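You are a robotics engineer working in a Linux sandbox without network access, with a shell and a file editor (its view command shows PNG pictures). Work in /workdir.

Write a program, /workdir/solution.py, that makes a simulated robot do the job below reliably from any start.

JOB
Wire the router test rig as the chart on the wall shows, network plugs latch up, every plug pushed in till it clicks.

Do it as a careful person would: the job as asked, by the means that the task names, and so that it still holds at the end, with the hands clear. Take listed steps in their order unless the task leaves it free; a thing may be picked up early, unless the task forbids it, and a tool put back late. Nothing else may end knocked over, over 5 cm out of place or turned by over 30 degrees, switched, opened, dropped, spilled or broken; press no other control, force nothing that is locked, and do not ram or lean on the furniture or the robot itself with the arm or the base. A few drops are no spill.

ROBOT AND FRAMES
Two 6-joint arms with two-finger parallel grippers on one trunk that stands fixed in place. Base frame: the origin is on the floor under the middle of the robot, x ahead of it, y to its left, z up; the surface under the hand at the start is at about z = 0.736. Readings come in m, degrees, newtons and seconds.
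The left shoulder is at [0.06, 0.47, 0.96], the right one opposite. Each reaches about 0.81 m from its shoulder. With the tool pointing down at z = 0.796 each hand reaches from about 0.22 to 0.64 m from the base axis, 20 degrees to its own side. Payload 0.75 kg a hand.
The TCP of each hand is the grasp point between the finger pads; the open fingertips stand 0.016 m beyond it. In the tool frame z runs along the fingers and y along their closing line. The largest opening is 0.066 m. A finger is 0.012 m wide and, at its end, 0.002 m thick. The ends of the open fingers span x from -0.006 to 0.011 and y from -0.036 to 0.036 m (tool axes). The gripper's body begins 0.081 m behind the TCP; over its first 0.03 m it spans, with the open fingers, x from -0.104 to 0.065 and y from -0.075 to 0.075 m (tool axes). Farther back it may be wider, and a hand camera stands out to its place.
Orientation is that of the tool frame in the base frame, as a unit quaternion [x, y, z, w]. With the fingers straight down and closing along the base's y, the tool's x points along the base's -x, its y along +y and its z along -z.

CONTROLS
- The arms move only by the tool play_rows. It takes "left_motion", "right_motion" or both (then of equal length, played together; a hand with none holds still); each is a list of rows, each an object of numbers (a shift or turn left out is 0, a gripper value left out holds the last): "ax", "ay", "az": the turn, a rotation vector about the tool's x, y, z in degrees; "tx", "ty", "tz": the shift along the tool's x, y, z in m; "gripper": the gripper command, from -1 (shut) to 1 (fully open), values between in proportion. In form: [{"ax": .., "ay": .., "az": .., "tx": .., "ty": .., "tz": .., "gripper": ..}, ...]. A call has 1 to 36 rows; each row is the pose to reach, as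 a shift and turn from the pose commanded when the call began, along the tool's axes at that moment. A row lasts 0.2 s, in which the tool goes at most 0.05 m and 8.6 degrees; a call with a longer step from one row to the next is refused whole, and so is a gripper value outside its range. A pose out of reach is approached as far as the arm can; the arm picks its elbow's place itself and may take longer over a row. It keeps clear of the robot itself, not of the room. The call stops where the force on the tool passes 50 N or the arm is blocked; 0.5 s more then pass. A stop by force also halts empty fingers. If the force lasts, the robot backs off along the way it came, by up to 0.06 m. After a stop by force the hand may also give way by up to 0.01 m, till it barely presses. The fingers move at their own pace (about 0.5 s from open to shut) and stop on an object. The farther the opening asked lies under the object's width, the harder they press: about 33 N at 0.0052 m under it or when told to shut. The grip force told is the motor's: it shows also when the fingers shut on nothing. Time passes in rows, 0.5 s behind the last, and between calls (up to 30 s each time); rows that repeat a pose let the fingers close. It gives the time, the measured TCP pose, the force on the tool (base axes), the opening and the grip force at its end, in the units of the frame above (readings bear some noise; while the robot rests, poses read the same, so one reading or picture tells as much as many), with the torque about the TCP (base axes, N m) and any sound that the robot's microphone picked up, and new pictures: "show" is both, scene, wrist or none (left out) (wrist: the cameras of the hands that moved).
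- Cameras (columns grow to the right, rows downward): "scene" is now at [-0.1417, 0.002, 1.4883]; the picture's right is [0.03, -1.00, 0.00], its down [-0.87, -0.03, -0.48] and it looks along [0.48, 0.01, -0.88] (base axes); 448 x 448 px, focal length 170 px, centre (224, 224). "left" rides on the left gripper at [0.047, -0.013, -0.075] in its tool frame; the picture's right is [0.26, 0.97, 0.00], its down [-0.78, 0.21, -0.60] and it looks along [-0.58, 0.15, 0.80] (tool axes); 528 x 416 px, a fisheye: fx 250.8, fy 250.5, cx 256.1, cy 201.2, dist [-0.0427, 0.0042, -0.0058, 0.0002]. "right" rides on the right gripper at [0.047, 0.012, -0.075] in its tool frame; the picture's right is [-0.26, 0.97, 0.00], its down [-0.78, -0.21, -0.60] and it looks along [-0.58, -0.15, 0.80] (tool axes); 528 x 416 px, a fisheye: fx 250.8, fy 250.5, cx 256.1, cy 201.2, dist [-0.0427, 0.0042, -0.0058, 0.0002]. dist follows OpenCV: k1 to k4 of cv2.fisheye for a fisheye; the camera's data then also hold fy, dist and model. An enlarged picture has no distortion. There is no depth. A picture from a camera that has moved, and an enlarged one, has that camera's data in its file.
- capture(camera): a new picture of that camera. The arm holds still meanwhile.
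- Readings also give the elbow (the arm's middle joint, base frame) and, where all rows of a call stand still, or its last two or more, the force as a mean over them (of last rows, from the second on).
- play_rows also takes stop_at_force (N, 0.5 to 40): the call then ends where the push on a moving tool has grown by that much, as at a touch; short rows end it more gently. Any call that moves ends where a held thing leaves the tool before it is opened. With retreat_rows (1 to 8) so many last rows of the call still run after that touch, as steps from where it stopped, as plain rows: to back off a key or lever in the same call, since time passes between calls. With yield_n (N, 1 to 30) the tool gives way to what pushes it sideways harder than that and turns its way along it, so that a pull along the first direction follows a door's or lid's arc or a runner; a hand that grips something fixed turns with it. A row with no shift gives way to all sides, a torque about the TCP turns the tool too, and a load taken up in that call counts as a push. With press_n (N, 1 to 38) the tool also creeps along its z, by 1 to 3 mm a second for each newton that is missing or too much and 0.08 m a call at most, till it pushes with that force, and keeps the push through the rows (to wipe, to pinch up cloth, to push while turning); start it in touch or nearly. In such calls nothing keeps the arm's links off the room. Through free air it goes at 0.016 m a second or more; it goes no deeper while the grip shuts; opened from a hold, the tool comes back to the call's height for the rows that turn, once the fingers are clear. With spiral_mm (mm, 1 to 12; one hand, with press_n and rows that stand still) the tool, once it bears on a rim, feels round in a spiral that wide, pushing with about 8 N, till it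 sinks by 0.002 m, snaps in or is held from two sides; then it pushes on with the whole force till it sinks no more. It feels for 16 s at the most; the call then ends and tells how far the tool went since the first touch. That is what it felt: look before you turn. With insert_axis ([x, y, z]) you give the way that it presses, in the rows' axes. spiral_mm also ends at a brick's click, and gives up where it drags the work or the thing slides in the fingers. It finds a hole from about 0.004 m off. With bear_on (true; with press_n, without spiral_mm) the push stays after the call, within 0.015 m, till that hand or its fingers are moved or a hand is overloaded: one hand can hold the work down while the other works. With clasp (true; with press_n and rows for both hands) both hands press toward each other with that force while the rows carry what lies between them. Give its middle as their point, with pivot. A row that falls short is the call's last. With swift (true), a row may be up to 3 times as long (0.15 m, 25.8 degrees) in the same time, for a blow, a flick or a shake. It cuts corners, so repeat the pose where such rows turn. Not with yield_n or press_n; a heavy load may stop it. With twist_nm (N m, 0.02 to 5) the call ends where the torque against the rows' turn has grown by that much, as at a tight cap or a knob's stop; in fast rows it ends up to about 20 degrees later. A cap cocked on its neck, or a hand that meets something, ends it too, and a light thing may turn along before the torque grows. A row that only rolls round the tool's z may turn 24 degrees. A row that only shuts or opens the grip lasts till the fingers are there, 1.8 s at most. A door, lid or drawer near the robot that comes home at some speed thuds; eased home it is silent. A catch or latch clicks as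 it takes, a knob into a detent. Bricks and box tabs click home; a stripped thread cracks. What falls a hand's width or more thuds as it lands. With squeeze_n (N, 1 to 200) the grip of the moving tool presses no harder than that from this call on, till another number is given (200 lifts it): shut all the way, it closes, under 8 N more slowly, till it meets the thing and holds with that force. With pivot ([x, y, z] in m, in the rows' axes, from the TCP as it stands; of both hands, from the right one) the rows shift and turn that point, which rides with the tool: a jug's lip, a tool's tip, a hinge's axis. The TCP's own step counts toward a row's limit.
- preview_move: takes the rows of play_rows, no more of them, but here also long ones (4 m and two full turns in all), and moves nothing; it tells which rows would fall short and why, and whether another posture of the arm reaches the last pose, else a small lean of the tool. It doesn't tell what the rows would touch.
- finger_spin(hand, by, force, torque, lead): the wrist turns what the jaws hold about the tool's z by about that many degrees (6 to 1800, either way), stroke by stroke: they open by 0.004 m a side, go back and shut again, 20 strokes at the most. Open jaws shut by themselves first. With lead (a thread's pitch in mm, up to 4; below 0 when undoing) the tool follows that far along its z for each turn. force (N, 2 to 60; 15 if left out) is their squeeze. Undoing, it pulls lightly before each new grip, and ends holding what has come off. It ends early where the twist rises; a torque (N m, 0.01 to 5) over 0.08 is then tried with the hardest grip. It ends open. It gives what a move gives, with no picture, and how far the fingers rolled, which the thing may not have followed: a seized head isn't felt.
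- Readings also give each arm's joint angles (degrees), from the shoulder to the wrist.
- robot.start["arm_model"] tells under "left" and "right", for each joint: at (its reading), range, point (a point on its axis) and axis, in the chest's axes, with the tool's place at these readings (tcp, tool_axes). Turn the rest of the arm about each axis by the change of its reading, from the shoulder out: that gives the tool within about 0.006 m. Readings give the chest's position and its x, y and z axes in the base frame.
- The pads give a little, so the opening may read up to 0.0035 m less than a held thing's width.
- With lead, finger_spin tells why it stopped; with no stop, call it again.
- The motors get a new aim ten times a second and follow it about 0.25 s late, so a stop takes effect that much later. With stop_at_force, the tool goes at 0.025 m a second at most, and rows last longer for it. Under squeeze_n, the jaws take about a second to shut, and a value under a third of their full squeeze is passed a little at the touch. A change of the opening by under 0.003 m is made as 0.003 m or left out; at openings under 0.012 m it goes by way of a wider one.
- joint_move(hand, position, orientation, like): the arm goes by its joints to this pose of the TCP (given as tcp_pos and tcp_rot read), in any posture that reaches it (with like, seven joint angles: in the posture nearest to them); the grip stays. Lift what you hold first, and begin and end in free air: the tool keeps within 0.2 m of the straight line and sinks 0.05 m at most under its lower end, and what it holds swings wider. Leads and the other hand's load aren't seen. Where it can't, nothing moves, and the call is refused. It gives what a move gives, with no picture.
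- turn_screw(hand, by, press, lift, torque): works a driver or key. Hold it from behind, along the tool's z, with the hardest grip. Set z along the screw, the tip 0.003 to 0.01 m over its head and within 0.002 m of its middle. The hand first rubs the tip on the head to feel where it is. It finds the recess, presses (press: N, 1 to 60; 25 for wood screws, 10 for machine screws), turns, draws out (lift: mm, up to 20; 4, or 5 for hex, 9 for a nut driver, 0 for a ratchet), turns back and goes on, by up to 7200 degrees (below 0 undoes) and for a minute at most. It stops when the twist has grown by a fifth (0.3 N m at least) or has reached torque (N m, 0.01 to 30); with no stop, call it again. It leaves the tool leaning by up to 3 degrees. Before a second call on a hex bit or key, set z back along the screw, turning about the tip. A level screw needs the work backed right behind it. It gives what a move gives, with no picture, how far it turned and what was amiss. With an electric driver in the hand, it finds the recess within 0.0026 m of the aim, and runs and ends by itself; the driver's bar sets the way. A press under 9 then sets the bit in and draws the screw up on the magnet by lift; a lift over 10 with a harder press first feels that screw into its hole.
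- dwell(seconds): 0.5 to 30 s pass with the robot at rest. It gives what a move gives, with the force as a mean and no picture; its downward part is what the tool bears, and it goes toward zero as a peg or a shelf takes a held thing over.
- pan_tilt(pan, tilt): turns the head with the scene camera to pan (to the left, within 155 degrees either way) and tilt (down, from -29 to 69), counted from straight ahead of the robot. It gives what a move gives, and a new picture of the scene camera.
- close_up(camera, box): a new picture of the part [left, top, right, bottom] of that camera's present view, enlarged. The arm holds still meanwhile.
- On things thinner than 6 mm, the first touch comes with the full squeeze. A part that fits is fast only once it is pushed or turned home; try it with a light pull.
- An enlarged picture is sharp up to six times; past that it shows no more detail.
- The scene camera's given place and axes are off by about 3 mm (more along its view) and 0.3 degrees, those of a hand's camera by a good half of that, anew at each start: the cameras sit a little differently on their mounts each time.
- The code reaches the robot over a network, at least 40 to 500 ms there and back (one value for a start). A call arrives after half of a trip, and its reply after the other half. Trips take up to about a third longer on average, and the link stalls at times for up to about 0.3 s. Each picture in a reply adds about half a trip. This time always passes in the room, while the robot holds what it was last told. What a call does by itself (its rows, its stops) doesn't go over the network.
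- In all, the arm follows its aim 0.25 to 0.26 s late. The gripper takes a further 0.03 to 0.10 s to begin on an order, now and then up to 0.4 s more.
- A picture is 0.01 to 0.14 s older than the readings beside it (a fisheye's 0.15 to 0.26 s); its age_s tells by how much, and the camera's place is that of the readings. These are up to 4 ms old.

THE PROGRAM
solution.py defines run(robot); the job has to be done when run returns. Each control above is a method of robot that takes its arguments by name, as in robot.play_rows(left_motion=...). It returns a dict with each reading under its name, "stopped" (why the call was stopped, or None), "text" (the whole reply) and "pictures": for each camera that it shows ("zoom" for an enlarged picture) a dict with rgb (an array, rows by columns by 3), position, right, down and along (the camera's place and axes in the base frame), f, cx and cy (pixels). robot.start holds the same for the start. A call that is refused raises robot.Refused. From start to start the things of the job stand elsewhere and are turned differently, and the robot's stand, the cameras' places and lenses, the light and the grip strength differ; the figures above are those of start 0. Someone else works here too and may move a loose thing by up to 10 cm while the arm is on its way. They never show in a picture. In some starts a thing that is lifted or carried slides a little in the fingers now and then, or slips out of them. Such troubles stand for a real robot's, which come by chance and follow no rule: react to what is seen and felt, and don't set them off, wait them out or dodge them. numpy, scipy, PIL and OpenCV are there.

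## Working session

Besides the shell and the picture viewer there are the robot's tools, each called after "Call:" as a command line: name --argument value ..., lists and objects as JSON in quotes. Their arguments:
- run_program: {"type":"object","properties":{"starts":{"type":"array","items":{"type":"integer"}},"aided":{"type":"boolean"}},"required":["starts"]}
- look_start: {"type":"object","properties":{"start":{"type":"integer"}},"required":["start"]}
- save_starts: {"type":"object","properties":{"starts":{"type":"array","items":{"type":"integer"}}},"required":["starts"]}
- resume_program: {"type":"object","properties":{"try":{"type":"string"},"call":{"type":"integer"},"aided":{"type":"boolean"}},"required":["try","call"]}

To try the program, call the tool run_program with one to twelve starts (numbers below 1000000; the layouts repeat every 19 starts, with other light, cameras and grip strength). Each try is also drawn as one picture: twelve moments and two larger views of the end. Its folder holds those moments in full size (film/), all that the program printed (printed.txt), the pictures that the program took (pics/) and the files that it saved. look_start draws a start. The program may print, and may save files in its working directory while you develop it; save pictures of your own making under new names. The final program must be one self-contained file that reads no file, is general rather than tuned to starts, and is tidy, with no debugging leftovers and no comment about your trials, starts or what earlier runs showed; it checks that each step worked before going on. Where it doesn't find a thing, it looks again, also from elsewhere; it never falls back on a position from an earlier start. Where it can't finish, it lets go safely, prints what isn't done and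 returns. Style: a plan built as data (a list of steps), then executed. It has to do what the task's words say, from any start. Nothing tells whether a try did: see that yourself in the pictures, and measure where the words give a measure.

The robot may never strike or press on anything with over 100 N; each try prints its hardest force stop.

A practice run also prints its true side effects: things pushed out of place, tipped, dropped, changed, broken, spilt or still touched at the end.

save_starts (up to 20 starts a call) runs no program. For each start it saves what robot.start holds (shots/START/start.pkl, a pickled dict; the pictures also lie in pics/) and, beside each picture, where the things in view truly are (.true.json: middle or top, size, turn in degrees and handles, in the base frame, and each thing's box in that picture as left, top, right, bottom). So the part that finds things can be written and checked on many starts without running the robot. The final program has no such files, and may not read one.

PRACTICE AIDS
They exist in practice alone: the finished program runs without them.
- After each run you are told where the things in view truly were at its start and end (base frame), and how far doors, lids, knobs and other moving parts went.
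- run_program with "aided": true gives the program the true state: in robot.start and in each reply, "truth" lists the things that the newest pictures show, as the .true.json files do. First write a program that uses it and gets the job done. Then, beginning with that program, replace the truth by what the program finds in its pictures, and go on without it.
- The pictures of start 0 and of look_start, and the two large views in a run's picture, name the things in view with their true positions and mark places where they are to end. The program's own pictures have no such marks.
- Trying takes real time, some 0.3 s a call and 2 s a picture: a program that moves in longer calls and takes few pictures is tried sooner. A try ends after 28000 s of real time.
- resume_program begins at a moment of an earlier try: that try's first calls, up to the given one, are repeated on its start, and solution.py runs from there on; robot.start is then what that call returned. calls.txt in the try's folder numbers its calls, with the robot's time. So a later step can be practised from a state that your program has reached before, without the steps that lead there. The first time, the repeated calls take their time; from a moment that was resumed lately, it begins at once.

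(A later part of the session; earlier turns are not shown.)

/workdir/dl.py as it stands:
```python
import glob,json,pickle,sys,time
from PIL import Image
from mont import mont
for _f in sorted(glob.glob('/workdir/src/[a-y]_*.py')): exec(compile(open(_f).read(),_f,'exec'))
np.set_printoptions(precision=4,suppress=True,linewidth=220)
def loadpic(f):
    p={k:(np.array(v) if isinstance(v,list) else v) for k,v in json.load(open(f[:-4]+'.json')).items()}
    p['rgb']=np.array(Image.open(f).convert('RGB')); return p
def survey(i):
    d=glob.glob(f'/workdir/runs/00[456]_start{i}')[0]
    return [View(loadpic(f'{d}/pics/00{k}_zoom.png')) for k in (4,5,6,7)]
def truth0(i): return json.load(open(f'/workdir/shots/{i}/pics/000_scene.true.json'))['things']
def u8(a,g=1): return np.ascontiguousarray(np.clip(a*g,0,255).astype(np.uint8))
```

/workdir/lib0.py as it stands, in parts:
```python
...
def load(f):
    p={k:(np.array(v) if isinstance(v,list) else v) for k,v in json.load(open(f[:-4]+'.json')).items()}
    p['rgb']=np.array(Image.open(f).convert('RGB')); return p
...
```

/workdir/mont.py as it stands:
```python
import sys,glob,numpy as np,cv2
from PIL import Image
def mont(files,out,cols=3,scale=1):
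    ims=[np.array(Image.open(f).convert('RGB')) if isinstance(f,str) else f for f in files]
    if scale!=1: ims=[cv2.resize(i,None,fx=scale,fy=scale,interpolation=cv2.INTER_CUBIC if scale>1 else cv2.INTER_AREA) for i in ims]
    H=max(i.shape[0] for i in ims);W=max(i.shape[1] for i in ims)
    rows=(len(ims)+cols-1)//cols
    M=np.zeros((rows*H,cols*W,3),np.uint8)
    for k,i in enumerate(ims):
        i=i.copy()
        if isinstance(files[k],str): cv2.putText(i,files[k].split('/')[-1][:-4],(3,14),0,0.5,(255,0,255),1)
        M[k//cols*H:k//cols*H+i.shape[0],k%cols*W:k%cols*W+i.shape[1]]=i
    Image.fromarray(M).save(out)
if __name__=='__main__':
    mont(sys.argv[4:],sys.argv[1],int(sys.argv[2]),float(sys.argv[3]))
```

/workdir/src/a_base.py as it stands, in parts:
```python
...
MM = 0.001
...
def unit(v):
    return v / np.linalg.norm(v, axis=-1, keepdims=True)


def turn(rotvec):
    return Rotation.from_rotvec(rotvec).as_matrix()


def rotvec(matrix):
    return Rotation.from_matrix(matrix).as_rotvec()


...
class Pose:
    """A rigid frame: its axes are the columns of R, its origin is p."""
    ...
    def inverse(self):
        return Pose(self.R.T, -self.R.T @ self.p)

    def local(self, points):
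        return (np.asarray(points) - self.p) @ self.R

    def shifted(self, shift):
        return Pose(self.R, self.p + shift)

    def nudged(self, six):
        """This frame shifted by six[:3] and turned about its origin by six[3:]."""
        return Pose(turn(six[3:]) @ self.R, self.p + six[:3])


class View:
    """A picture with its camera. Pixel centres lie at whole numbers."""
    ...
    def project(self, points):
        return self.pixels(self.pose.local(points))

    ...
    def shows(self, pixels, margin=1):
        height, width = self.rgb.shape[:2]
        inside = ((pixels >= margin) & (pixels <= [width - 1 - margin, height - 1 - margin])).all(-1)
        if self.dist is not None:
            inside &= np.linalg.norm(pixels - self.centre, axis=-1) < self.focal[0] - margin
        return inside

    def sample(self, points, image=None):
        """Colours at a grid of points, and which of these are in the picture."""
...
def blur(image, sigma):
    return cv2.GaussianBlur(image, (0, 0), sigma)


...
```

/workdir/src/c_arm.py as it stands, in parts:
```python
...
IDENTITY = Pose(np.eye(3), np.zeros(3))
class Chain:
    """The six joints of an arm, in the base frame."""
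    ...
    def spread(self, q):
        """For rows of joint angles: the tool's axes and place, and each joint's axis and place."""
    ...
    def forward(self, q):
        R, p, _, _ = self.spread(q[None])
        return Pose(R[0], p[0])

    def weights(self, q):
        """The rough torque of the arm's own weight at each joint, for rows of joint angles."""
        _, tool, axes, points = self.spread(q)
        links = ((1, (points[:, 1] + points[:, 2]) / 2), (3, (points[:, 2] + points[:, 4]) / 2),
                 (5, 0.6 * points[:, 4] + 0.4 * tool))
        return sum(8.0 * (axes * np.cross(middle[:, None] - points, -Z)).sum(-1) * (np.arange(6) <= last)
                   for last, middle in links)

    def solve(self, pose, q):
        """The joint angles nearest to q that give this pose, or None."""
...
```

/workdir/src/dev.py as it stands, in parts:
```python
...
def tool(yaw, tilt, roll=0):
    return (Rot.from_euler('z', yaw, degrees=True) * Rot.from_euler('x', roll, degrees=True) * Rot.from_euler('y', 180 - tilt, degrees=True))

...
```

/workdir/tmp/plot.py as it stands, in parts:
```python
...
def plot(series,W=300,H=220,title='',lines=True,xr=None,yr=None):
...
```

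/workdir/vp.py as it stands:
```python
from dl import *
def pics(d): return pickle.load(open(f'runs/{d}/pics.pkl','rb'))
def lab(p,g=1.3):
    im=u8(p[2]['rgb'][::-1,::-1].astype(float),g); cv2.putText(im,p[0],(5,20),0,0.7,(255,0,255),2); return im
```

View /workdir/tmp/a.png

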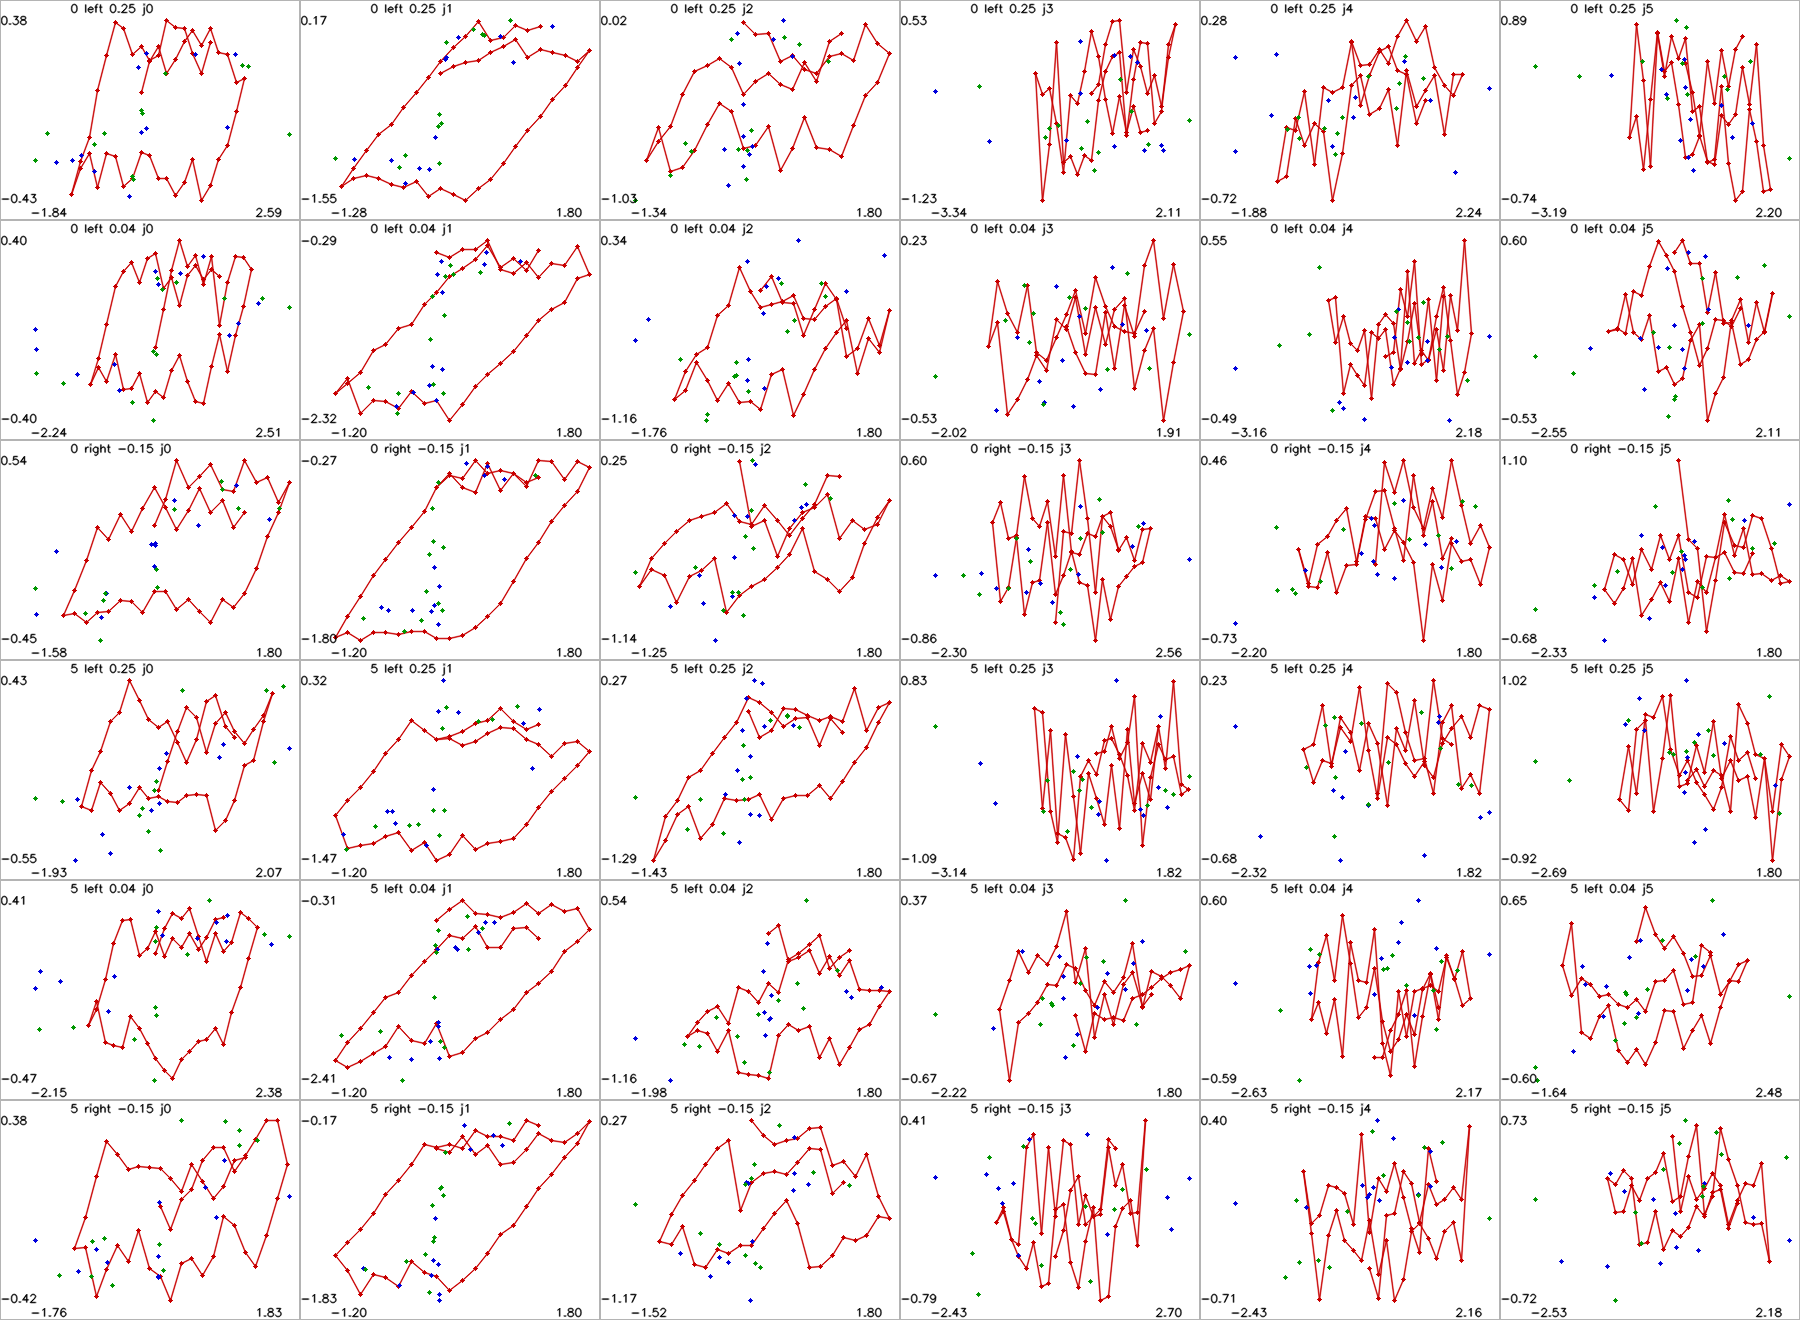

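```bash
cd /workdir; cat > tmp/f3.py <<'EOF'
from dl import *
from tmp.plot import plot
ims=[]
for st in (0,5):
    am,out=pickle.load(open(f'runs/012_start{st}/fr.pkl','rb'))
    for h,P,seq in out:
        ch=Chain(am[h],np.array([0,0,0.96]))
        aim=np.degrees([s[1] for s in seq]); q2=np.degrees([s[3] for s in seq]); qj=np.degrees([s[6] for s in seq]); n=49
        print(st,h,P,'ik - joints: mean',(q2-qj).mean(0),'sd',(q2-qj).std(0))
        D=np.array([np.r_[(ch.forward(s[6]).p-ch.forward(s[3]).p)*1000,np.degrees(rotvec(ch.forward(s[6]).R@ch.forward(s[3]).R.T))] for s in seq]); print('   cart',D.mean(0),D.std(0))
        for j in range(6):
            d=np.diff(qj[:,j],prepend=qj[0,j]); e=aim[:,j]-qj[:,j]
            ims.append(plot([(aim[:n,j]-aim[0,j],e[:n]),(d[n:n+12],e[n:n+12],False),(d[n+12:],e[n+12:],False)],title=f'{st} {h} {P[1]} j{j}'))
mont(ims[:18],'tmp/a.png',6,1)
for s in seq[10:16]: print(np.degrees(s[6]),np.degrees(s[2]).round(2),np.degrees(s[3]).round(2),s[4],s[5])
EOF
python3 tmp/f3.py
```

```text
0 left [0.42, 0.25, 0.8] ik - joints: mean [-0.0018  0.0144  0.0029  0.0157 -0.0071 -0.0169] sd [0.0453 0.038  0.051  0.162  0.07   0.1804]
   cart [ 0.0561 -0.0261  0.1175 -0.0039 -0.0175  0.0036] [0.2623 0.2413 0.2597 0.0572 0.0537 0.0628]
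0 left [0.42, 0.04, 0.8] ik - joints: mean [-0.0024  0.0182 -0.0157  0.0062  0.0113 -0.0001] sd [0.0276 0.0445 0.0812 0.0778 0.0932 0.0739]
   cart [-0.0126 -0.0134  0.1051 -0.0095 -0.0088 -0.0098] [0.2039 0.2602 0.3006 0.0644 0.0557 0.0647]
0 right [0.42, -0.15, 0.8] ik - joints: mean [-0.0265 -0.0049  0.0265 -0.0054 -0.026  -0.0053] sd [0.0373 0.0417 0.0581 0.0994 0.0817 0.11  ]
   cart [-0.0642  0.2061  0.065  -0.0022 -0.0052  0.0075] [0.2444 0.2336 0.2521 0.0587 0.0575 0.064 ]
5 left [0.42, 0.25, 0.8] ik - joints: mean [-0.0488 -0.0211  0.0243  0.0161 -0.0203 -0.0642] sd [0.0473 0.0442 0.0577 0.1604 0.066  0.1763]
   cart [-0.091  -0.2938 -0.0445 -0.0012 -0.005   0.0054] [0.2588 0.2769 0.3019 0.0597 0.0557 0.0592]
5 left [0.42, 0.04, 0.8] ik - joints: mean [-0.0245 -0.0194  0.0373 -0.0151 -0.028  -0.0046] sd [0.0309 0.0431 0.0704 0.0691 0.0809 0.0839]
   cart [-0.1541 -0.2052 -0.0202  0.0008  0.0087 -0.0012] [0.2078 0.25   0.2878 0.0608 0.0486 0.0602]
5 right [0.42, -0.15, 0.8] ik - joints: mean [ 0.0084  0.0114 -0.049   0.0355  0.0304 -0.0376] sd [0.0336 0.0396 0.0544 0.0775 0.0779 0.0875]
   cart [-0.0633 -0.2036 -0.0877 -0.0034 -0.0035 -0.006 ] [0.2535 0.2769 0.2896 0.062  0.0492 0.0682]
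[ 50.4  32.6 104.2 -32.6  36.1  77. ] [ 50.38  32.65 104.16 -32.54  36.11  76.99] [ 50.38  32.65 104.16 -32.54  36.11  76.99] [ 1.6   1.5   3.3  -0.1   0.   -0.06] [ 1.5   1.3   3.5  -0.14 -0.01 -0.05]
[ 50.5  32.7 104.6 -32.5  36.3  77. ] [ 50.53  32.71 104.64 -32.4   36.33  76.96] [ 50.53  32.71 104.64 -32.4   36.33  76.96] [ 0.8  -0.3   2.1   0.06 -0.05  0.18] [ 1.4  -0.1   2.1   0.05 -0.04  0.14]
[ 50.9  32.8 105.  -32.8  36.1  77.8] [ 50.87  32.75 104.97 -32.86  36.03  77.91] [ 50.87  32.75 104.97 -32.86  36.03  77.91] [ 1.5   1.8   4.5  -0.12  0.05  0.01] [ 0.5  -0.4   3.3   0.   -0.01  0.03]
[ 50.9  32.8 105.  -32.3  36.5  77.6] [ 50.88  32.75 104.94 -32.38  36.49  77.56] [ 50.87  32.81 104.8  -32.18  36.71  77.45] [-4.5  -4.9   2.    0.08 -0.07 -0.06] [-3.7  -5.2   2.6   0.12 -0.07 -0.03]
[ 50.9  32.8 104.9 -32.7  36.2  77.4] [ 50.89  32.79 104.81 -32.63  36.33  77.31] [ 50.89  32.79 104.81 -32.63  36.33  77.31] [-3.8  -3.6   2.9  -0.12  0.09  0.01] [-3.2  -3.9   2.   -0.09  0.09 -0.03]
[ 50.9  32.8 104.8 -32.9  36.1  77.3] [ 50.89  32.78 104.72 -32.73  36.23  77.16] [ 50.88  32.79 104.7  -32.73  36.23  77.14] [-2.   -1.4  -0.5  -0.04  0.08 -0.15] [-1.9  -0.8   0.1  -0.05  0.07 -0.19]
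```

View /workdir/tmp/a.png

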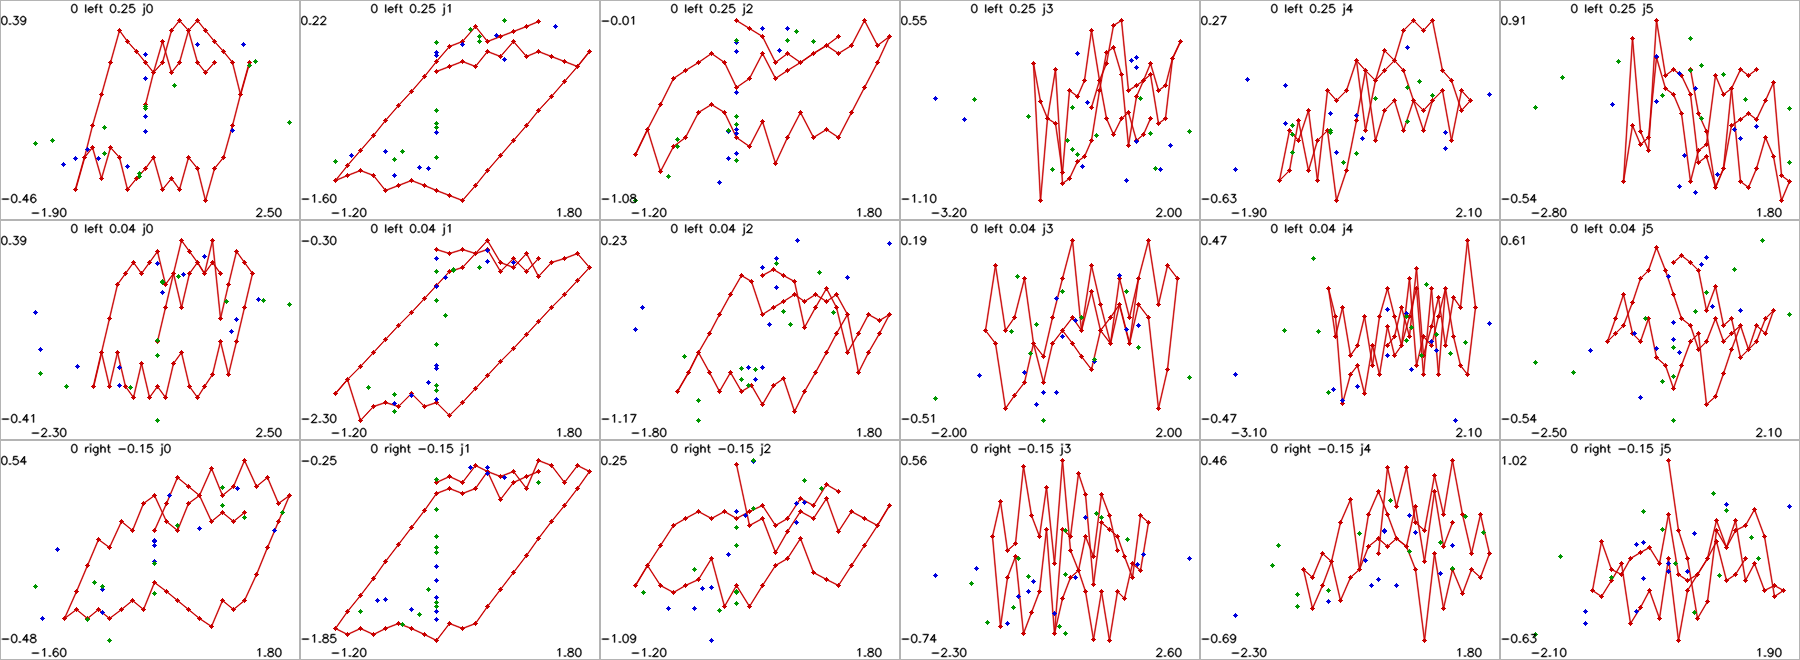

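```bash
cd /workdir; cat > tmp/f4.py <<'EOF'
from dl import *
R=[]
for st in (0,5):
    am,out=pickle.load(open(f'runs/012_start{st}/fr.pkl','rb'))
    for h,P,seq in out:
        ch=Chain(am[h],np.array([0,0,0.96]))
        for a,b in ((4,13),(24,33),(44,49)):
            D=np.array([np.r_[(ch.forward(s[3]).p-ch.forward(s[1]).p)*1000,np.degrees(rotvec(ch.forward(s[3]).R@ch.forward(s[1]).R.T))] for s in seq[a:b]])
            R.append(D-D.mean(0))
            if st==0 and P[1]==0.25: print(D.round(2))
A=np.vstack(R); print('sd',A.std(0))
for lag in (1,2,3): print(lag, np.sum([ (r[lag:]*r[:-lag]).sum(0) for r in R],0)/ (A**2).sum(0), np.sqrt(np.mean(np.vstack([r[lag:]-r[:-lag] for r in R])**2,0)))
print(np.corrcoef(A.T).round(2))
EOF
python3 tmp/f4.py
```

```text
[[ 0.11  2.4  -1.42  0.25  0.03  0.14]
 [-0.7   2.39 -1.7  -0.02  0.28  0.32]
 [ 0.09  2.57 -1.08  0.03  0.07  0.09]
 [-0.31  2.33 -1.98  0.15  0.22  0.11]
 [-0.01  2.18 -1.5   0.06  0.24 -0.03]
 [-0.7   2.61 -1.84  0.25  0.28  0.12]
 [-0.09  1.83 -1.39  0.29  0.3  -0.11]
 [-0.78  2.14 -1.96  0.33  0.23  0.24]
 [-0.26  2.04 -1.24  0.19  0.02  0.32]]
[[ -9.4    4.6  -14.     1.33   2.04  -0.17]
 [ -8.96   4.24 -13.81   1.51   2.01  -0.01]
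 [ -8.92   4.26 -12.83   1.61   2.01   0.02]
 [ -8.67   4.48 -13.67   1.31   1.99   0.2 ]
 [ -9.42   4.97 -14.22   1.48   2.1   -0.11]
 [ -9.06   5.15 -13.69   1.68   1.71  -0.05]
 [ -9.6    5.22 -14.18   1.38   2.06   0.12]
 [ -9.33   4.48 -13.78   1.46   2.17   0.15]
 [ -9.55   5.22 -14.59   1.81   1.92   0.01]]
[[-1.09  3.4  -1.82  0.09  0.36  0.35]
 [-0.7   2.89 -1.2   0.12  0.4   0.23]
 [-1.21  2.67 -0.68  0.12  0.3   0.23]
 [-0.91  1.93 -0.29  0.26  0.34  0.13]
 [ 0.09  2.08  0.2   0.15  0.24  0.1 ]]
sd [0.5847 0.6961 0.7718 0.1722 0.137  0.1613]
1 [ 0.0287  0.0958  0.051  -0.1856 -0.0548  0.1437] [0.8206 0.9074 1.0329 0.2622 0.2012 0.2061]
2 [-0.1927  0.055  -0.0103 -0.0421 -0.095  -0.1053] [0.9304 0.907  1.0603 0.241  0.1987 0.2433]
3 [-0.1696 -0.131  -0.1213  0.0044 -0.04   -0.2089] [0.9576 1.0517 1.2036 0.2444 0.1954 0.2659]
[[ 1.   -0.11  0.55 -0.25 -0.46 -0.06]
 [-0.11  1.   -0.3   0.58  0.06  0.26]
 [ 0.55 -0.3   1.   -0.41 -0.61 -0.06]
 [-0.25  0.58 -0.41  1.    0.15  0.02]
 [-0.46  0.06 -0.61  0.15  1.    0.07]
 [-0.06  0.26 -0.06  0.02  0.07  1.  ]]
```

```bash
cd /workdir; cat > tmp/f5.py <<'EOF'
from dl import *
rows=[]
for st in (0,5):
    am,out=pickle.load(open(f'runs/012_start{st}/fr.pkl','rb'))
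    for h,P,seq in out:
        ch=Chain(am[h],np.array([0,0,0.96])); E=[];T=[];Dq=[]
        for a,s in zip(seq,seq[1:]):
            q=(s[3]+s[6])/2; _,p,A,Pp=(x[0] for x in ch.spread(q[None])); J=np.c_[np.cross(A,p-Pp),A].T
            E.append(np.degrees(s[1]-q)); T.append(-J.T@((s[4]+s[5])/2)); Dq.append(np.degrees(s[6]-a[6]))
        E,T,Dq=map(np.array,(E,T,Dq)); w=ch.weights(q[None])[0]
        sl=np.array([np.polyfit(E[:,j],T[:,j],1)[0] for j in range(6)])
        ep=np.array([E[Dq[:,j]>0.09,j].mean() for j in range(6)]); em=np.array([E[Dq[:,j]<-0.09,j].mean() for j in range(6)])
        tp=np.array([T[Dq[:,j]>0.09,j].mean() for j in range(6)]); tm=np.array([T[Dq[:,j]<-0.09,j].mean() for j in range(6)])
        print(st,h,P[1],'w',w.round(2),'\n   centre',((ep+em)/2).round(2),'half',((ep-em)/2).round(2),'\n   tau c',((tp+tm)/2).round(2),'tau half',((tp-tm)/2).round(2),'Nm/deg',sl.round(2),'\n   sd tau sliding',np.array([T[Dq[:,j]>0.09,j].std() for j in range(6)]).round(2),'sd e',np.array([E[Dq[:,j]>0.09,j].std() for j in range(6)]).round(2))
EOF
python3 tmp/f5.py
```

```text
0 left 0.25 w [0.   5.76 2.26 0.1  0.05 0.  ] 
   centre [-0.04 -0.68 -0.46 -0.27 -0.17  0.15] half [ 0.24  0.64  0.26 -0.08  0.05 -0.11] 
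   tau c [-0.04 -0.42 -0.1  -0.03  0.03 -0.01] tau half [0.15 1.48 1.45 0.02 0.18 0.04] Nm/deg [0.54 2.31 4.62 0.28 0.55 0.01] 
   sd tau sliding [0.2  0.61 0.66 0.24 0.44 0.07] sd e [0.12 0.14 0.1  0.36 0.2  0.34]
0 left 0.04 w [0.   8.27 3.1  0.18 0.03 0.  ] 
   centre [ 0.01 -1.31 -0.49 -0.18 -0.04  0.06] half [ 0.2   0.73  0.29  0.01 -0.04  0.12] 
   tau c [-0.02 -0.65 -0.35 -0.06 -0.05 -0.02] tau half [ 0.22  1.48  1.52  0.14 -0.13  0.09] Nm/deg [0.84 2.19 3.5  0.68 2.27 0.24] 
   sd tau sliding [0.47 0.85 1.45 0.25 1.33 0.06] sd e [0.09 0.16 0.2  0.11 0.14 0.21]
0 right -0.15 w [0.   6.83 2.58 0.14 0.03 0.  ] 
   centre [ 0.01 -1.   -0.41 -0.14 -0.07  0.07] half [ 0.28  0.59  0.27 -0.03 -0.    0.01] 
   tau c [-0.02 -0.34 -0.18 -0.02  0.   -0.02] tau half [ 0.28  1.49  1.68  0.04 -0.03  0.07] Nm/deg [0.86 2.56 4.39 0.66 0.51 0.05] 
   sd tau sliding [0.32 0.69 0.78 0.28 0.74 0.05] sd e [0.1  0.07 0.15 0.28 0.21 0.34]
5 left 0.25 w [ 0.    5.78  2.26  0.1   0.04 -0.  ] 
   centre [-0.07 -0.7  -0.44 -0.19 -0.16  0.13] half [ 0.21  0.52  0.37 -0.14 -0.04 -0.12] 
   tau c [-0.03 -0.29 -0.16  0.    0.06  0.  ] tau half [ 0.15  1.46  1.64 -0.01  0.07  0.03] Nm/deg [ 0.53  2.55  2.97  0.29  0.54 -0.02] 
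   sd tau sliding [0.31 0.64 0.77 0.23 0.52 0.06] sd e [0.15 0.16 0.1  0.41 0.16 0.36]
5 left 0.04 w [ 0.    8.29  3.1   0.18  0.03 -0.  ] 
   centre [-0.   -1.36 -0.45 -0.16 -0.01 -0.01] half [ 0.23  0.69  0.3   0.01 -0.04  0.18] 
   tau c [-0.01 -0.31  0.17  0.03  0.2   0.  ] tau half [ 0.22  1.36  1.38  0.14 -0.07  0.07] Nm/deg [0.81 2.17 2.85 0.14 2.03 0.2 ] 
   sd tau sliding [0.48 1.21 1.37 0.28 1.28 0.05] sd e [0.07 0.34 0.25 0.17 0.27 0.19]
5 right -0.15 w [0.   6.84 2.61 0.14 0.03 0.  ] 
   centre [-0.02 -0.98 -0.43 -0.18 -0.14  0.05] half [ 0.2   0.61  0.31 -0.02 -0.    0.03] 
   tau c [-0.09 -0.37 -0.08 -0.01  0.1   0.  ] tau half [0.15 1.6  1.63 0.08 0.05 0.05] Nm/deg [0.59 2.58 3.78 0.69 0.96 0.06] 
   sd tau sliding [0.32 0.75 0.72 0.29 0.75 0.06] sd e [0.15 0.11 0.18 0.26 0.24 0.27]
```

```bash
cd /workdir; python3 tmp/fric.py | cut -c1-210 | tail -32 | head -26
```

```text
60 dcmd [ 0. -0. -0.  0.  0. -0.] dq [ 0.17  0.1  -0.26  0.44 -0.21 -0.61] e [-0.04 -0.3  -0.49  0.09 -0.01 -0.14] tau [-0.04  1.56 -0.87 -0.16 -0.47 -0.05]
62 dcmd [  0.28  -7.37   0.22  18.65   3.27 -19.47] dq [  0.11  -6.41  -0.06  18.34   3.34 -18.65] e [ 0.13 -1.26 -0.21  0.4  -0.08 -0.95] tau [ 0.2  -1.34  1.02  0.09  0.6  -0.05]
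64 dcmd [ -8.17   8.98 -17.47  14.08   5.25 -16.29] dq [ -7.79   8.24 -16.9   14.31   5.04 -17.16] e [-0.25 -0.52 -0.78  0.17  0.13 -0.09] tau [-0.01  0.13 -2.42 -0.32 -1.   -0.03]
65 dcmd [-2.26  4.03 -4.42  0.92 -0.08 -2.08] dq [-2.36  4.02 -4.44  0.91  0.15 -1.95] e [-0.15 -0.51 -0.76  0.19 -0.1  -0.22] tau [ 0.17 -0.29 -2.63 -0.36 -1.26 -0.07]
66 dcmd [ 0.09  0.02  0.05 -0.12 -0.25 -0.03] dq [-0.02  0.1  -0.2   0.2  -0.01 -0.09] e [-0.03 -0.59 -0.51 -0.14 -0.34 -0.15] tau [ 0.37 -0.28 -3.03 -0.32 -1.36 -0.01]
67 dcmd [ 0.11 -0.08  0.26 -0.33 -0.24  0.07] dq [ 0.01 -0.03  0.04  0.19 -0.26 -0.33] e [ 0.07 -0.64 -0.29 -0.66 -0.31  0.26] tau [ 0.41  0.23 -1.46 -0.25 -0.71 -0.12]
68 dcmd [ 0.1  -0.04  0.22 -0.52  0.03  0.41] dq [ 0.02 -0.02  0.08 -0.36 -0.1   0.24] e [ 0.15 -0.66 -0.15 -0.82 -0.18  0.43] tau [ 0.08  0.31 -0.14 -0.12 -0.11 -0.1 ]
69 dcmd [ 0.09 -0.02  0.14 -0.15  0.13  0.16] dq [ 0.    0.01 -0.02 -0.26  0.04 -0.01] e [ 0.24 -0.69  0.01 -0.71 -0.09  0.6 ] tau [0.14 1.35 1.19 0.22 0.14 0.04]
70 dcmd [ 0.08 -0.03  0.16  0.11  0.09  0.17] dq [ 0.07  0.05  0.2  -0.46  0.35  0.67] e [ 0.25 -0.76 -0.04 -0.14 -0.34  0.1 ] tau [ 0.53 -0.05 -1.07 -0.02 -0.56  0.03]
73 dcmd [-0.16  0.2  -0.42  0.35  0.1  -0.52] dq [-0.02  0.02 -0.06  0.52  0.2  -0.52] e [ 0.1  -0.59 -0.4  -0.32 -0.45  0.1 ] tau [ 0.48  0.13 -2.79 -0.31 -1.31 -0.04]
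74 dcmd [-0.16  0.2  -0.42  0.35  0.1  -0.52] dq [-0.03  0.06 -0.16  0.23 -0.07 -0.35] e [-0.02 -0.45 -0.66 -0.2  -0.28 -0.07] tau [ 0.93 -0.02 -2.93 -0.3  -1.45 -0.08]
75 dcmd [-0.16  0.2  -0.42  0.34  0.1  -0.52] dq [-0.    0.29 -0.4   0.16  0.06 -0.29] e [-0.18 -0.55 -0.68 -0.01 -0.23 -0.3 ] tau [ 0.36 -0.73 -3.2  -0.38 -1.3  -0.04]
77 dcmd [-0.16  0.2  -0.42  0.34  0.1  -0.51] dq [ 0.04  0.23 -0.48  0.6   0.2  -0.8 ] e [-0.38 -0.58 -0.61 -0.27 -0.33 -0.01] tau [-0.03 -0.57 -2.96 -0.42 -1.15 -0.06]
78 dcmd [-0.16  0.2  -0.42  0.34  0.1  -0.51] dq [-0.11  0.08 -0.43  0.47  0.22 -0.62] e [-0.42 -0.46 -0.6  -0.4  -0.45  0.1 ] tau [ 0.02 -0.11 -2.54 -0.38 -1.1  -0.08]
79 dcmd [-0.16  0.2  -0.42  0.34  0.11 -0.51] dq [-0.13  0.23 -0.39  0.    0.03 -0.17] e [-0.45 -0.49 -0.64 -0.06 -0.38 -0.25] tau [ 0.16  0.02 -2.52 -0.35 -1.15 -0.09]
81 dcmd [-0.16  0.2  -0.43  0.34  0.11 -0.51] dq [-0.27  0.13 -0.31  0.56  0.05 -0.9 ] e [-0.34 -0.42 -0.76 -0.28 -0.31  0.14] tau [ 0.2  -0.36 -3.06 -0.34 -1.38 -0.02]
82 dcmd [-0.16  0.2  -0.43  0.34  0.11 -0.5 ] dq [-0.01  0.39 -0.65  0.22  0.33 -0.19] e [-0.49 -0.61 -0.53 -0.16 -0.53 -0.17] tau [-0.02  0.23 -2.52 -0.36 -1.15 -0.07]
83 dcmd [-0.15  0.2  -0.43  0.34  0.11 -0.5 ] dq [-0.02  0.16 -0.18  0.26  0.05 -0.26] e [-0.62 -0.57 -0.78 -0.08 -0.46 -0.41] tau [ 0.05 -0.42 -4.09 -0.52 -1.78 -0.04]
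85 dcmd [-0.15  0.2  -0.43  0.34  0.12 -0.5 ] dq [-0.04  0.02 -0.09  0.32  0.08 -0.34] e [-0.73 -0.39 -1.12 -0.07 -0.43 -0.56] tau [-0.97  0.65 -2.6  -0.47 -1.34 -0.06]
86 dcmd [-0.15  0.2  -0.44  0.33  0.12 -0.5 ] dq [-0.09  0.02 -0.15  0.73  0.11 -0.98] e [-0.79 -0.21 -1.4  -0.46 -0.42 -0.08] tau [-0.52  0.65 -4.95 -0.67 -2.34 -0.07]
87 dcmd [-0.15  0.2  -0.44  0.33  0.12 -0.5 ] dq [-0.    0.05 -0.14  0.26  0.2  -0.4 ] e [-0.94 -0.05 -1.69 -0.39 -0.5  -0.17] tau [-1.11  0.7  -5.85 -0.89 -2.65 -0.09]
89 dcmd [-0.15  0.2  -0.44  0.33  0.12 -0.49] dq [ 0.02  0.06 -0.17  0.25  0.24 -0.26] e [-1.11  0.09 -1.96 -0.3  -0.61 -0.41] tau [-1.26  1.09 -6.5  -0.96 -3.06 -0.08]
90 dcmd [-0.15  0.2  -0.44  0.33  0.13 -0.49] dq [ 0.02  0.72 -0.45  0.62 -0.03 -0.45] e [-1.28 -0.43 -1.96 -0.59 -0.45 -0.45] tau [-1.1  -1.09 -6.93 -1.03 -3.01 -0.07]
91 dcmd [-0.15  0.2  -0.44  0.33  0.13 -0.49] dq [ 0.09  0.27 -0.23  0.1   0.11 -0.25] e [-1.51 -0.49 -2.17 -0.36 -0.43 -0.69] tau [-1.85 -1.82 -7.23 -1.23 -2.71 -0.08]
93 dcmd [-0.15  0.2  -0.45  0.33  0.13 -0.49] dq [-0.    0.22 -0.27  0.39  0.23 -0.39] e [-1.66 -0.51 -2.35 -0.42 -0.52 -0.79] tau [-1.79 -1.94 -8.27 -1.32 -3.22 -0.07]
95 dcmd [ 0.6  -0.8   1.77 -1.34 -0.53  1.98] dq [ 0.12  0.01  0.19 -0.94 -0.23  1.12] e [-1.18 -1.33 -0.77 -0.81 -0.82  0.07] tau [-2.24 -0.12  0.14 -0.4   0.37 -0.05]
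```

```bash
cd /workdir
cat > src/d_plug.py <<'EOF'


# ---------------------------------------------------------------- the plugs' shapes

def section(back, half_width, half_height=None, corner=None):
    """A rounded rectangle (a circle if only the width is given) across a plug; sizes in mm."""
    half_height, corner = (half_width, half_width) if half_height is None else (half_height, corner)
    c, s = (f(np.radians(np.arange(7.5, 360, 15))) for f in (np.cos, np.sin))
    return MM * np.c_[np.full(len(c), -back), np.sign(c) * (half_width - corner) + corner * c,
                      np.sign(s) * (half_height - corner) + corner * s]


@dataclass(frozen=True)
class Shape:
    """A plug in its own frame: origin at its tip, x the way that it goes in, z toward the latch."""
    head: float
    length: float
    width: float
    height: float
    grip: float
    parts: tuple


def solid(*sections):
    return np.vstack([section(*sizes) for sizes in sections])


LATCH = MM * np.array([[-back, y, z] for back, z in ((14.2, 6.1), (20.9, 7.1), (20.9, 6.1)) for y in (-2.03, 2.03)])
SHAPES = {
    "network": Shape(13 * MM, 45 * MM, 14 * MM, 12 * MM, 28 * MM, (
        ("head", solid((0, 5.0, 3.25, 0.01), (1, 5.86, 4.06, 0.01), (13.05, 5.86, 4.06, 0.01))),
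        ("body", solid((13.05, 7, 6.08, 1.6), (33, 7, 6.08, 1.6), (40, 4.2, 4.28, 1.5))),
        ("body", solid((40, 4.2, 4.28, 1.5), (45, 3.55, 3.62, 1.5))),
        ("latch", LATCH))),
    "power": Shape(9 * MM, 41.5 * MM, 11 * MM, 11 * MM, 26 * MM, (
        ("head", solid((0, 1.68), (1.6, 2.75), (9.1, 2.75))),
        ("body", solid((9.1, 5.58), (31.3, 5.58), (34.3, 3.8))),
        ("body", solid((34.3, 3.8), (41.5, 3.0))))),
}


@dataclass
class Outline:
    """Points of a plug, in its frame, where a view shows edges; their normals in the picture."""
    points: np.ndarray
    normals: np.ndarray
    materials: np.ndarray

    def only(self, keep):
        return Outline(self.points[keep], self.normals[keep], self.materials[keep])


def outline(shape, view, pose, spacing=0.6 * MM):
    from_behind = pose.local(view.pose.p)[0] < -shape.head
    from_above = pose.local(view.pose.p)[2] > shape.height
    hulls = []
    for material, vertices in shape.parts:
        if material != "latch" or from_above:
            pixels = view.project(pose(vertices))
            order = cv2.convexHull(pixels.astype(np.float32), returnPoints=False)[:, 0]
            normals = unit((pixels[np.roll(order, -1)] - pixels[order]) @ [[0, -1], [1, 0]] + 1e-12)
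            hulls.append((material, vertices[order], pixels[order], normals))
    rank = {"latch": 2, "body": from_behind, "head": not from_behind}
    found = []
    for material, corners, own, normals in hulls:
        sides = np.roll(corners, -1, 0) - corners
        ends = np.r_[0, np.cumsum(np.linalg.norm(sides, axis=1))]
        along = np.arange(spacing / 3, ends[-1], spacing)
        side = np.searchsorted(ends, along) - 1
        points = corners[side] + unit(sides[side]) * (along - ends[side])[:, None]
        pixels, keep = view.project(pose(points)), np.ones(len(points), bool)
        for other, _, rim, outward in hulls:
            if rim is not own and rank[other] >= rank[material]:
                keep &= ((pixels[:, None] - rim) * outward).sum(-1).max(1) > 1.5
        found.append((points[keep], normals[side][keep], np.full(keep.sum(), material)))
    return Outline(*map(np.concatenate, zip(*found)))


class Edges:
    """The edges in a view. Changes of hue count for more than changes of light."""

    def __init__(self, view):
        self.view = view
        root = blur(16 * np.sqrt(view.rgb + 4), 0.8)
        self.colours = root - 0.6 * root.mean(-1, keepdims=True)

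    def pixels_per_metre(self, pose):
        return self.view.focal[0] / np.linalg.norm(self.view.pose.p - pose.p)

    def across(self, pixels, normals, reach):
        """The offset of the likeliest edge along each normal, and its strength."""
        offsets = np.arange(-reach - 1.5, reach + 1.6, 0.5)
        places = pixels[:, None] + offsets[:, None] * normals[:, None]
        beside = normals[:, None] @ [[0, 1], [-1, 0]]
        profile = sum(cv2.remap(self.colours, (places + k * beside).astype(np.float32), None, cv2.INTER_LINEAR,
                                borderMode=cv2.BORDER_REPLICATE) for k in (-1.5, 0, 1.5)) / 3
        strength, offsets = np.linalg.norm(profile[:, 4:] - profile[:, :-4], axis=-1), offsets[2:-2]
        before, here, after = strength[:, :-2], strength[:, 1:-1], strength[:, 2:]
        crest = np.sqrt(here) * (here >= np.maximum(before, after)) * np.exp(-0.5 * (offsets[1:-1] / reach) ** 2)
        best = np.arange(len(pixels)), np.argmax(crest, 1)
        fraction = 0.25 * (before - after)[best] / np.minimum((before - 2 * here + after)[best], -1e-6)
        return offsets[1:-1][best[1]] + np.clip(fraction, -0.25, 0.25), here[best] * (crest[best] > 0)

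    def search(self, edge, pose, moves, sigma):
        """How well the outline lies on edges after each of the moves (poses in the plug's frame)."""
        smooth = blur(self.colours, sigma)
        dx, dy = (cv2.Sobel(smooth, cv2.CV_32F, *order) * sigma / 3 for order in ((1, 0), (0, 1)))
        tensor = np.dstack([(dx * dx).sum(-1), (dx * dy).sum(-1), (dy * dy).sum(-1)])
        points = np.array([move(edge.points) for move in moves])
        xx, xy, yy = np.moveaxis(self.view.sample(pose(points), tensor)[0], -1, 0)
        nx, ny = edge.normals.T
        normal = np.maximum(xx * nx * nx + 2 * xy * nx * ny + yy * ny * ny, 0)
        contrast = np.maximum(np.sqrt(normal) - np.sqrt(np.maximum(xx + yy - normal, 0)), 0)
        return (contrast / (contrast + 12)).mean(1)


def about_grip(shape, six):
    """A move of a plug in its own frame: a shift, and a turn about the place where it is held."""
    middle = -shape.grip * X
    return IDENTITY.shifted(middle).nudged(six) @ IDENTITY.shifted(-middle)


def fit_plug(edges, shape, expected, doubt, start=None, hidden=None):
    """Lays the plug's outline on the edges. Gives its pose and the share of the outline that fits.

    doubt tells how far the pose may lie from the expected one, hidden which points can't be seen.
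    """
    view, scale = edges.view, edges.pixels_per_metre(expected)
    six = np.zeros(6) if start is None else np.array(start, float)
    for reach in np.maximum(np.array([1.6, 1.2, 0.8, 0.5, 0.35, 0.3]) * MM * scale, 1.5):
        pose = expected @ about_grip(shape, six)
        edge = outline(shape, view, pose)
        keep = view.shows(view.project(pose(edge.points)), 4)
        edge = edge.only(keep if hidden is None else keep & ~hidden(pose(edge.points)))
        if len(edge.points) < 30:
            return pose, 0.0
        pixels = view.project(pose(edge.points))
        offsets, strength = edges.across(pixels, edge.normals, reach)
        weights, noise = np.clip(strength / 8 - 0.25, 0, 1), max(0.5, reach / 3)

        def misses(scaled):
            moved = view.project((expected @ about_grip(shape, scaled * doubt))(edge.points))
            return (((moved - pixels) * edge.normals).sum(1) - offsets) / noise

        for _ in range(4):
            scaled = six / doubt
            miss = misses(scaled)
            slopes = np.array([(misses(scaled + 1e-3 * step) - miss) / 1e-3 for step in np.eye(6)])
            weighted = slopes * 0.3 * weights / (1 + miss ** 2)
            six = six - doubt * np.linalg.solve(weighted @ slopes.T + np.eye(6), weighted @ miss + scaled)
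    fitting = (np.abs(misses(six / doubt)) * noise < max(0.8, 0.15 * MM * scale)) & (strength > 3.5)
    return expected @ about_grip(shape, six), float(fitting.mean())


def find_plug(view, shape, expected, spans, doubt, hidden=None):
    """Searches within spans (three shifts, three turns) round the expected pose, then fits."""
    edges = Edges(view)
    edge = outline(shape, view, expected, 1.2 * MM)
    if hidden is not None:
        edge = edge.only(~hidden(expected(edge.points)))
    steps = [1.2 * MM] * 3 + [0.07] * 3
    sixes = np.array(list(itertools.product(*(np.arange(-round(span / step), round(span / step) + 1) * step
                                              for span, step in zip(spans, steps)))))
    scores = edges.search(edge, expected, [about_grip(shape, six) for six in sixes],
                          max(0.7, 0.4 * MM * edges.pixels_per_metre(expected)))
    fits = []
    for _ in range(3):
        best = sixes[np.argmax(scores)]
        fits.append(fit_plug(edges, shape, expected, doubt, best, hidden))
        scores[np.abs((sixes - best) / steps).max(1) < 1.5] = -1
    return max(fits, key=lambda fit: fit[1])
EOF
cat > tmp/g3.py <<'EOF'
from vp import *
P=pics('009_start0')
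def draw(v,shape,T,hidden=None,g=1.4):
    im=u8(v.rgb,g); e=outline(shape,v,T)
    if hidden: e=e.only(~hidden(T(e.points)))
    for x in v.project(T(e.points)): cv2.circle(im,(int(x[0]*16),int(x[1]*16)),14,(255,0,0),-1,cv2.LINE_AA,4)
    return np.ascontiguousarray(im[::-1,::-1])
def fmt(T): return f'{(T.p*1000).round(2)} {Rotation.from_matrix(T.R).as_euler("ZYX",degrees=True).round(1)}'
if __name__=='__main__':
  ims=[]
  for kind,idx in (('network',range(17,31)),('power',range(32,46))):
    sh=SHAPES[kind]; tool=Pose(*P[idx[1]][4]); yaw=np.arctan2(tool.R[1,2],tool.R[0,2]); R=turn(yaw*Z)
    T=Pose(R,tool.p*[1,1,0]+R@[0.027,0,sh.height/2])
    for i in idx:
        p=P[i]
        if p[2]['rgb'].shape[0]!=528: continue
        v=View(p[2],Pose(*p[3])); tool=Pose(*p[4]); t0=time.time()
        if p[0] in('hover','low'): hid=None; T,s=find_plug(v,sh,T,[.006,.006,0,0,0,.14],np.array([.01,.01,.001,.03,.03,.2]))
        else:
            hid=lambda pts: (tool.local(pts)[:,1]>p[5]/2-0.002)&(tool.local(pts)[:,0]<0.012)
            if p[0]=='shut': T,s=find_plug(v,sh,T,[.003,.004,0,0,0,.07],np.array([.01,.01,.001,.03,.03,.2]),hid)
            else: T,s=fit_plug(Edges(v),sh,tool@held,np.array([.002,.001,.002,.03,.05,.03]),hidden=hid)
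            held=tool.inverse()@T
        H=turn(np.radians(155)*Y); print(p[0],round(s,2),fmt(T),'| in hand',fmt(Pose(H,np.zeros(3))@tool.inverse()@T),round(time.time()-t0,2))
        if p[0] in('hover','shut','lift','front','end'): ims.append(draw(v,sh,T,hid))
  mont(ims,'tmp/a.png',5,0.72)
EOF
python3 tmp/g3.py
```

```text
hover 0.94 [-121.48 -266.58    5.66] [ 7.9 -0.6 -0.3] | in hand [ 28.07   5.24 -37.06] [ 0.8 -0.6 -0.1] 0.12
low 0.84 [-122.08 -267.08    4.87] [7.7 0.2 0.1] | in hand [ 27.53   2.65 -20.06] [ 0.6  0.1 -0. ] 0.1
shut 0.92 [-121.58 -266.66    5.18] [ 7.9  0.2 -0.2] | in hand [ 28.28   0.75 -11.79] [ 0.4  0.1 -0.2] 0.09
lift 0.91 [-121.54 -266.57   39.45] [ 7.4  0.6 -0.2] | in hand [ 28.76   0.89 -11.94] [ 0.5  0.2 -0.2] 0.02
front 0.92 [ -10.05 -268.97   28.29] [ 0.4 -0.3 -1. ] | in hand [ 28.92   0.68 -12.08] [ 0.5 -0.2 -0.6] 0.02
push 0.9 [  -8.64 -267.34   27.25] [ 0.7 -0.1 -1.2] | in hand [ 28.99   0.84 -12.11] [ 0.5 -0.3 -0.8] 0.02
push 0.88 [  -3.69 -265.37   28.17] [ 0.9 -0.1 -1.2] | in hand [ 28.92   0.6  -11.89] [ 0.5 -0.3 -0.8] 0.02
push 0.89 [  -0.02 -264.5    27.  ] [ 0.8  0.6 -0.8] | in hand [ 28.45   0.91 -11.76] [ 0.5  0.2 -0.3] 0.03
push 0.89 [  -0.08 -264.51   26.69] [ 1.   0.9 -1. ] | in hand [ 28.16   0.74 -11.87] [ 0.4  0.  -0.4] 0.02
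push 0.9 [  -0.26 -262.23   20.93] [ 1.2  1.6 -1.1] | in hand [ 28.22   0.88 -11.71] [ 0.4  0.1 -0.2] 0.02
end 0.91 [   0.1  -262.     19.89] [ 1.3  1.4 -1.2] | in hand [ 28.55   0.85 -11.62] [ 0.4 -0.4 -0.3] 0.02
spiral 0.88 [  -0.49 -260.73   16.93] [ 3.1  2.8 -0.8] | in hand [ 28.21   0.9  -11.46] [ 0.3 -0.2 -0.5] 0.02
after 0.01 [   9.89 -287.27   67.51] [ 0.3  0.1 -0.8] | in hand [ 28.21   1.02 -11.5 ] [ 0.1 -0.3 -0.4] 0.02
hover 0.75 [-53.78   2.69   2.94] [24.5  0.  -0.6] | in hand [ 28.52   4.61 -41.  ] [ 0.8 -0.1 -1. ] 0.08
low 0.81 [-53.68   2.76   3.06] [24.6 -0.5 -0.5] | in hand [ 27.42   3.66 -21.8 ] [ 0.2  0.1 -0.4] 0.09
shut 0.77 [-53.39   0.14   3.73] [23.6  0.  -0.2] | in hand [ 25.96   0.3  -15.1 ] [-0.8  0.8 -0.4] 0.07
lift 0.85 [-56.22  -2.49  27.55] [23.   1.4 -0.4] | in hand [ 26.6    0.17 -15.02] [-1.   1.  -0.2] 0.02
front 0.67 [-12.08 -35.87  24.76] [-0.7  0.6  0.2] | in hand [ 26.8    0.17 -15.17] [-0.7  0.4  0. ] 0.02
push 0.72 [ -6.78 -33.07  25.31] [-0.3  0.4  0.4] | in hand [ 27.     0.19 -15.48] [-0.6  0.3  0.1] 0.02
push 0.65 [  0.33 -32.83  25.53] [-0.1  0.2  0.4] | in hand [ 27.15   0.33 -15.29] [-0.5  0.1  0.2] 0.02
push 0.61 [  2.5  -30.42  25.44] [ 0.5 -0.7  0.5] | in hand [ 27.65   0.37 -14.79] [-0.2 -1.3  0.1] 0.02
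push 0.6 [  2.29 -27.33  22.62] [ 0.4  0.8 -0.1] | in hand [ 27.2    0.25 -15.18] [-0.5 -0.   0.2] 0.02
push 0.64 [  2.23 -23.3   20.87] [ 0.8  1.1 -0.1] | in hand [ 27.18   0.43 -15.32] [-0.4 -0.   0.2] 0.02
end 0.61 [  2.32 -22.51  20.44] [ 1.   1.2 -0.2] | in hand [ 27.04   0.58 -15.34] [-0.4  0.1  0.3] 0.02
spiral 0.69 [  1.23 -18.9   18.21] [6.4 3.8 0.4] | in hand [ 26.89   0.4  -15.22] [-0.3  0.2  0.5] 0.02
after 0.13 [-18.5  -20.63  48.78] [ 6.7  3.8 -0.1] | in hand [ 26.44  -0.16 -14.93] [-0.2 -0.2  0.5] 0.02
```

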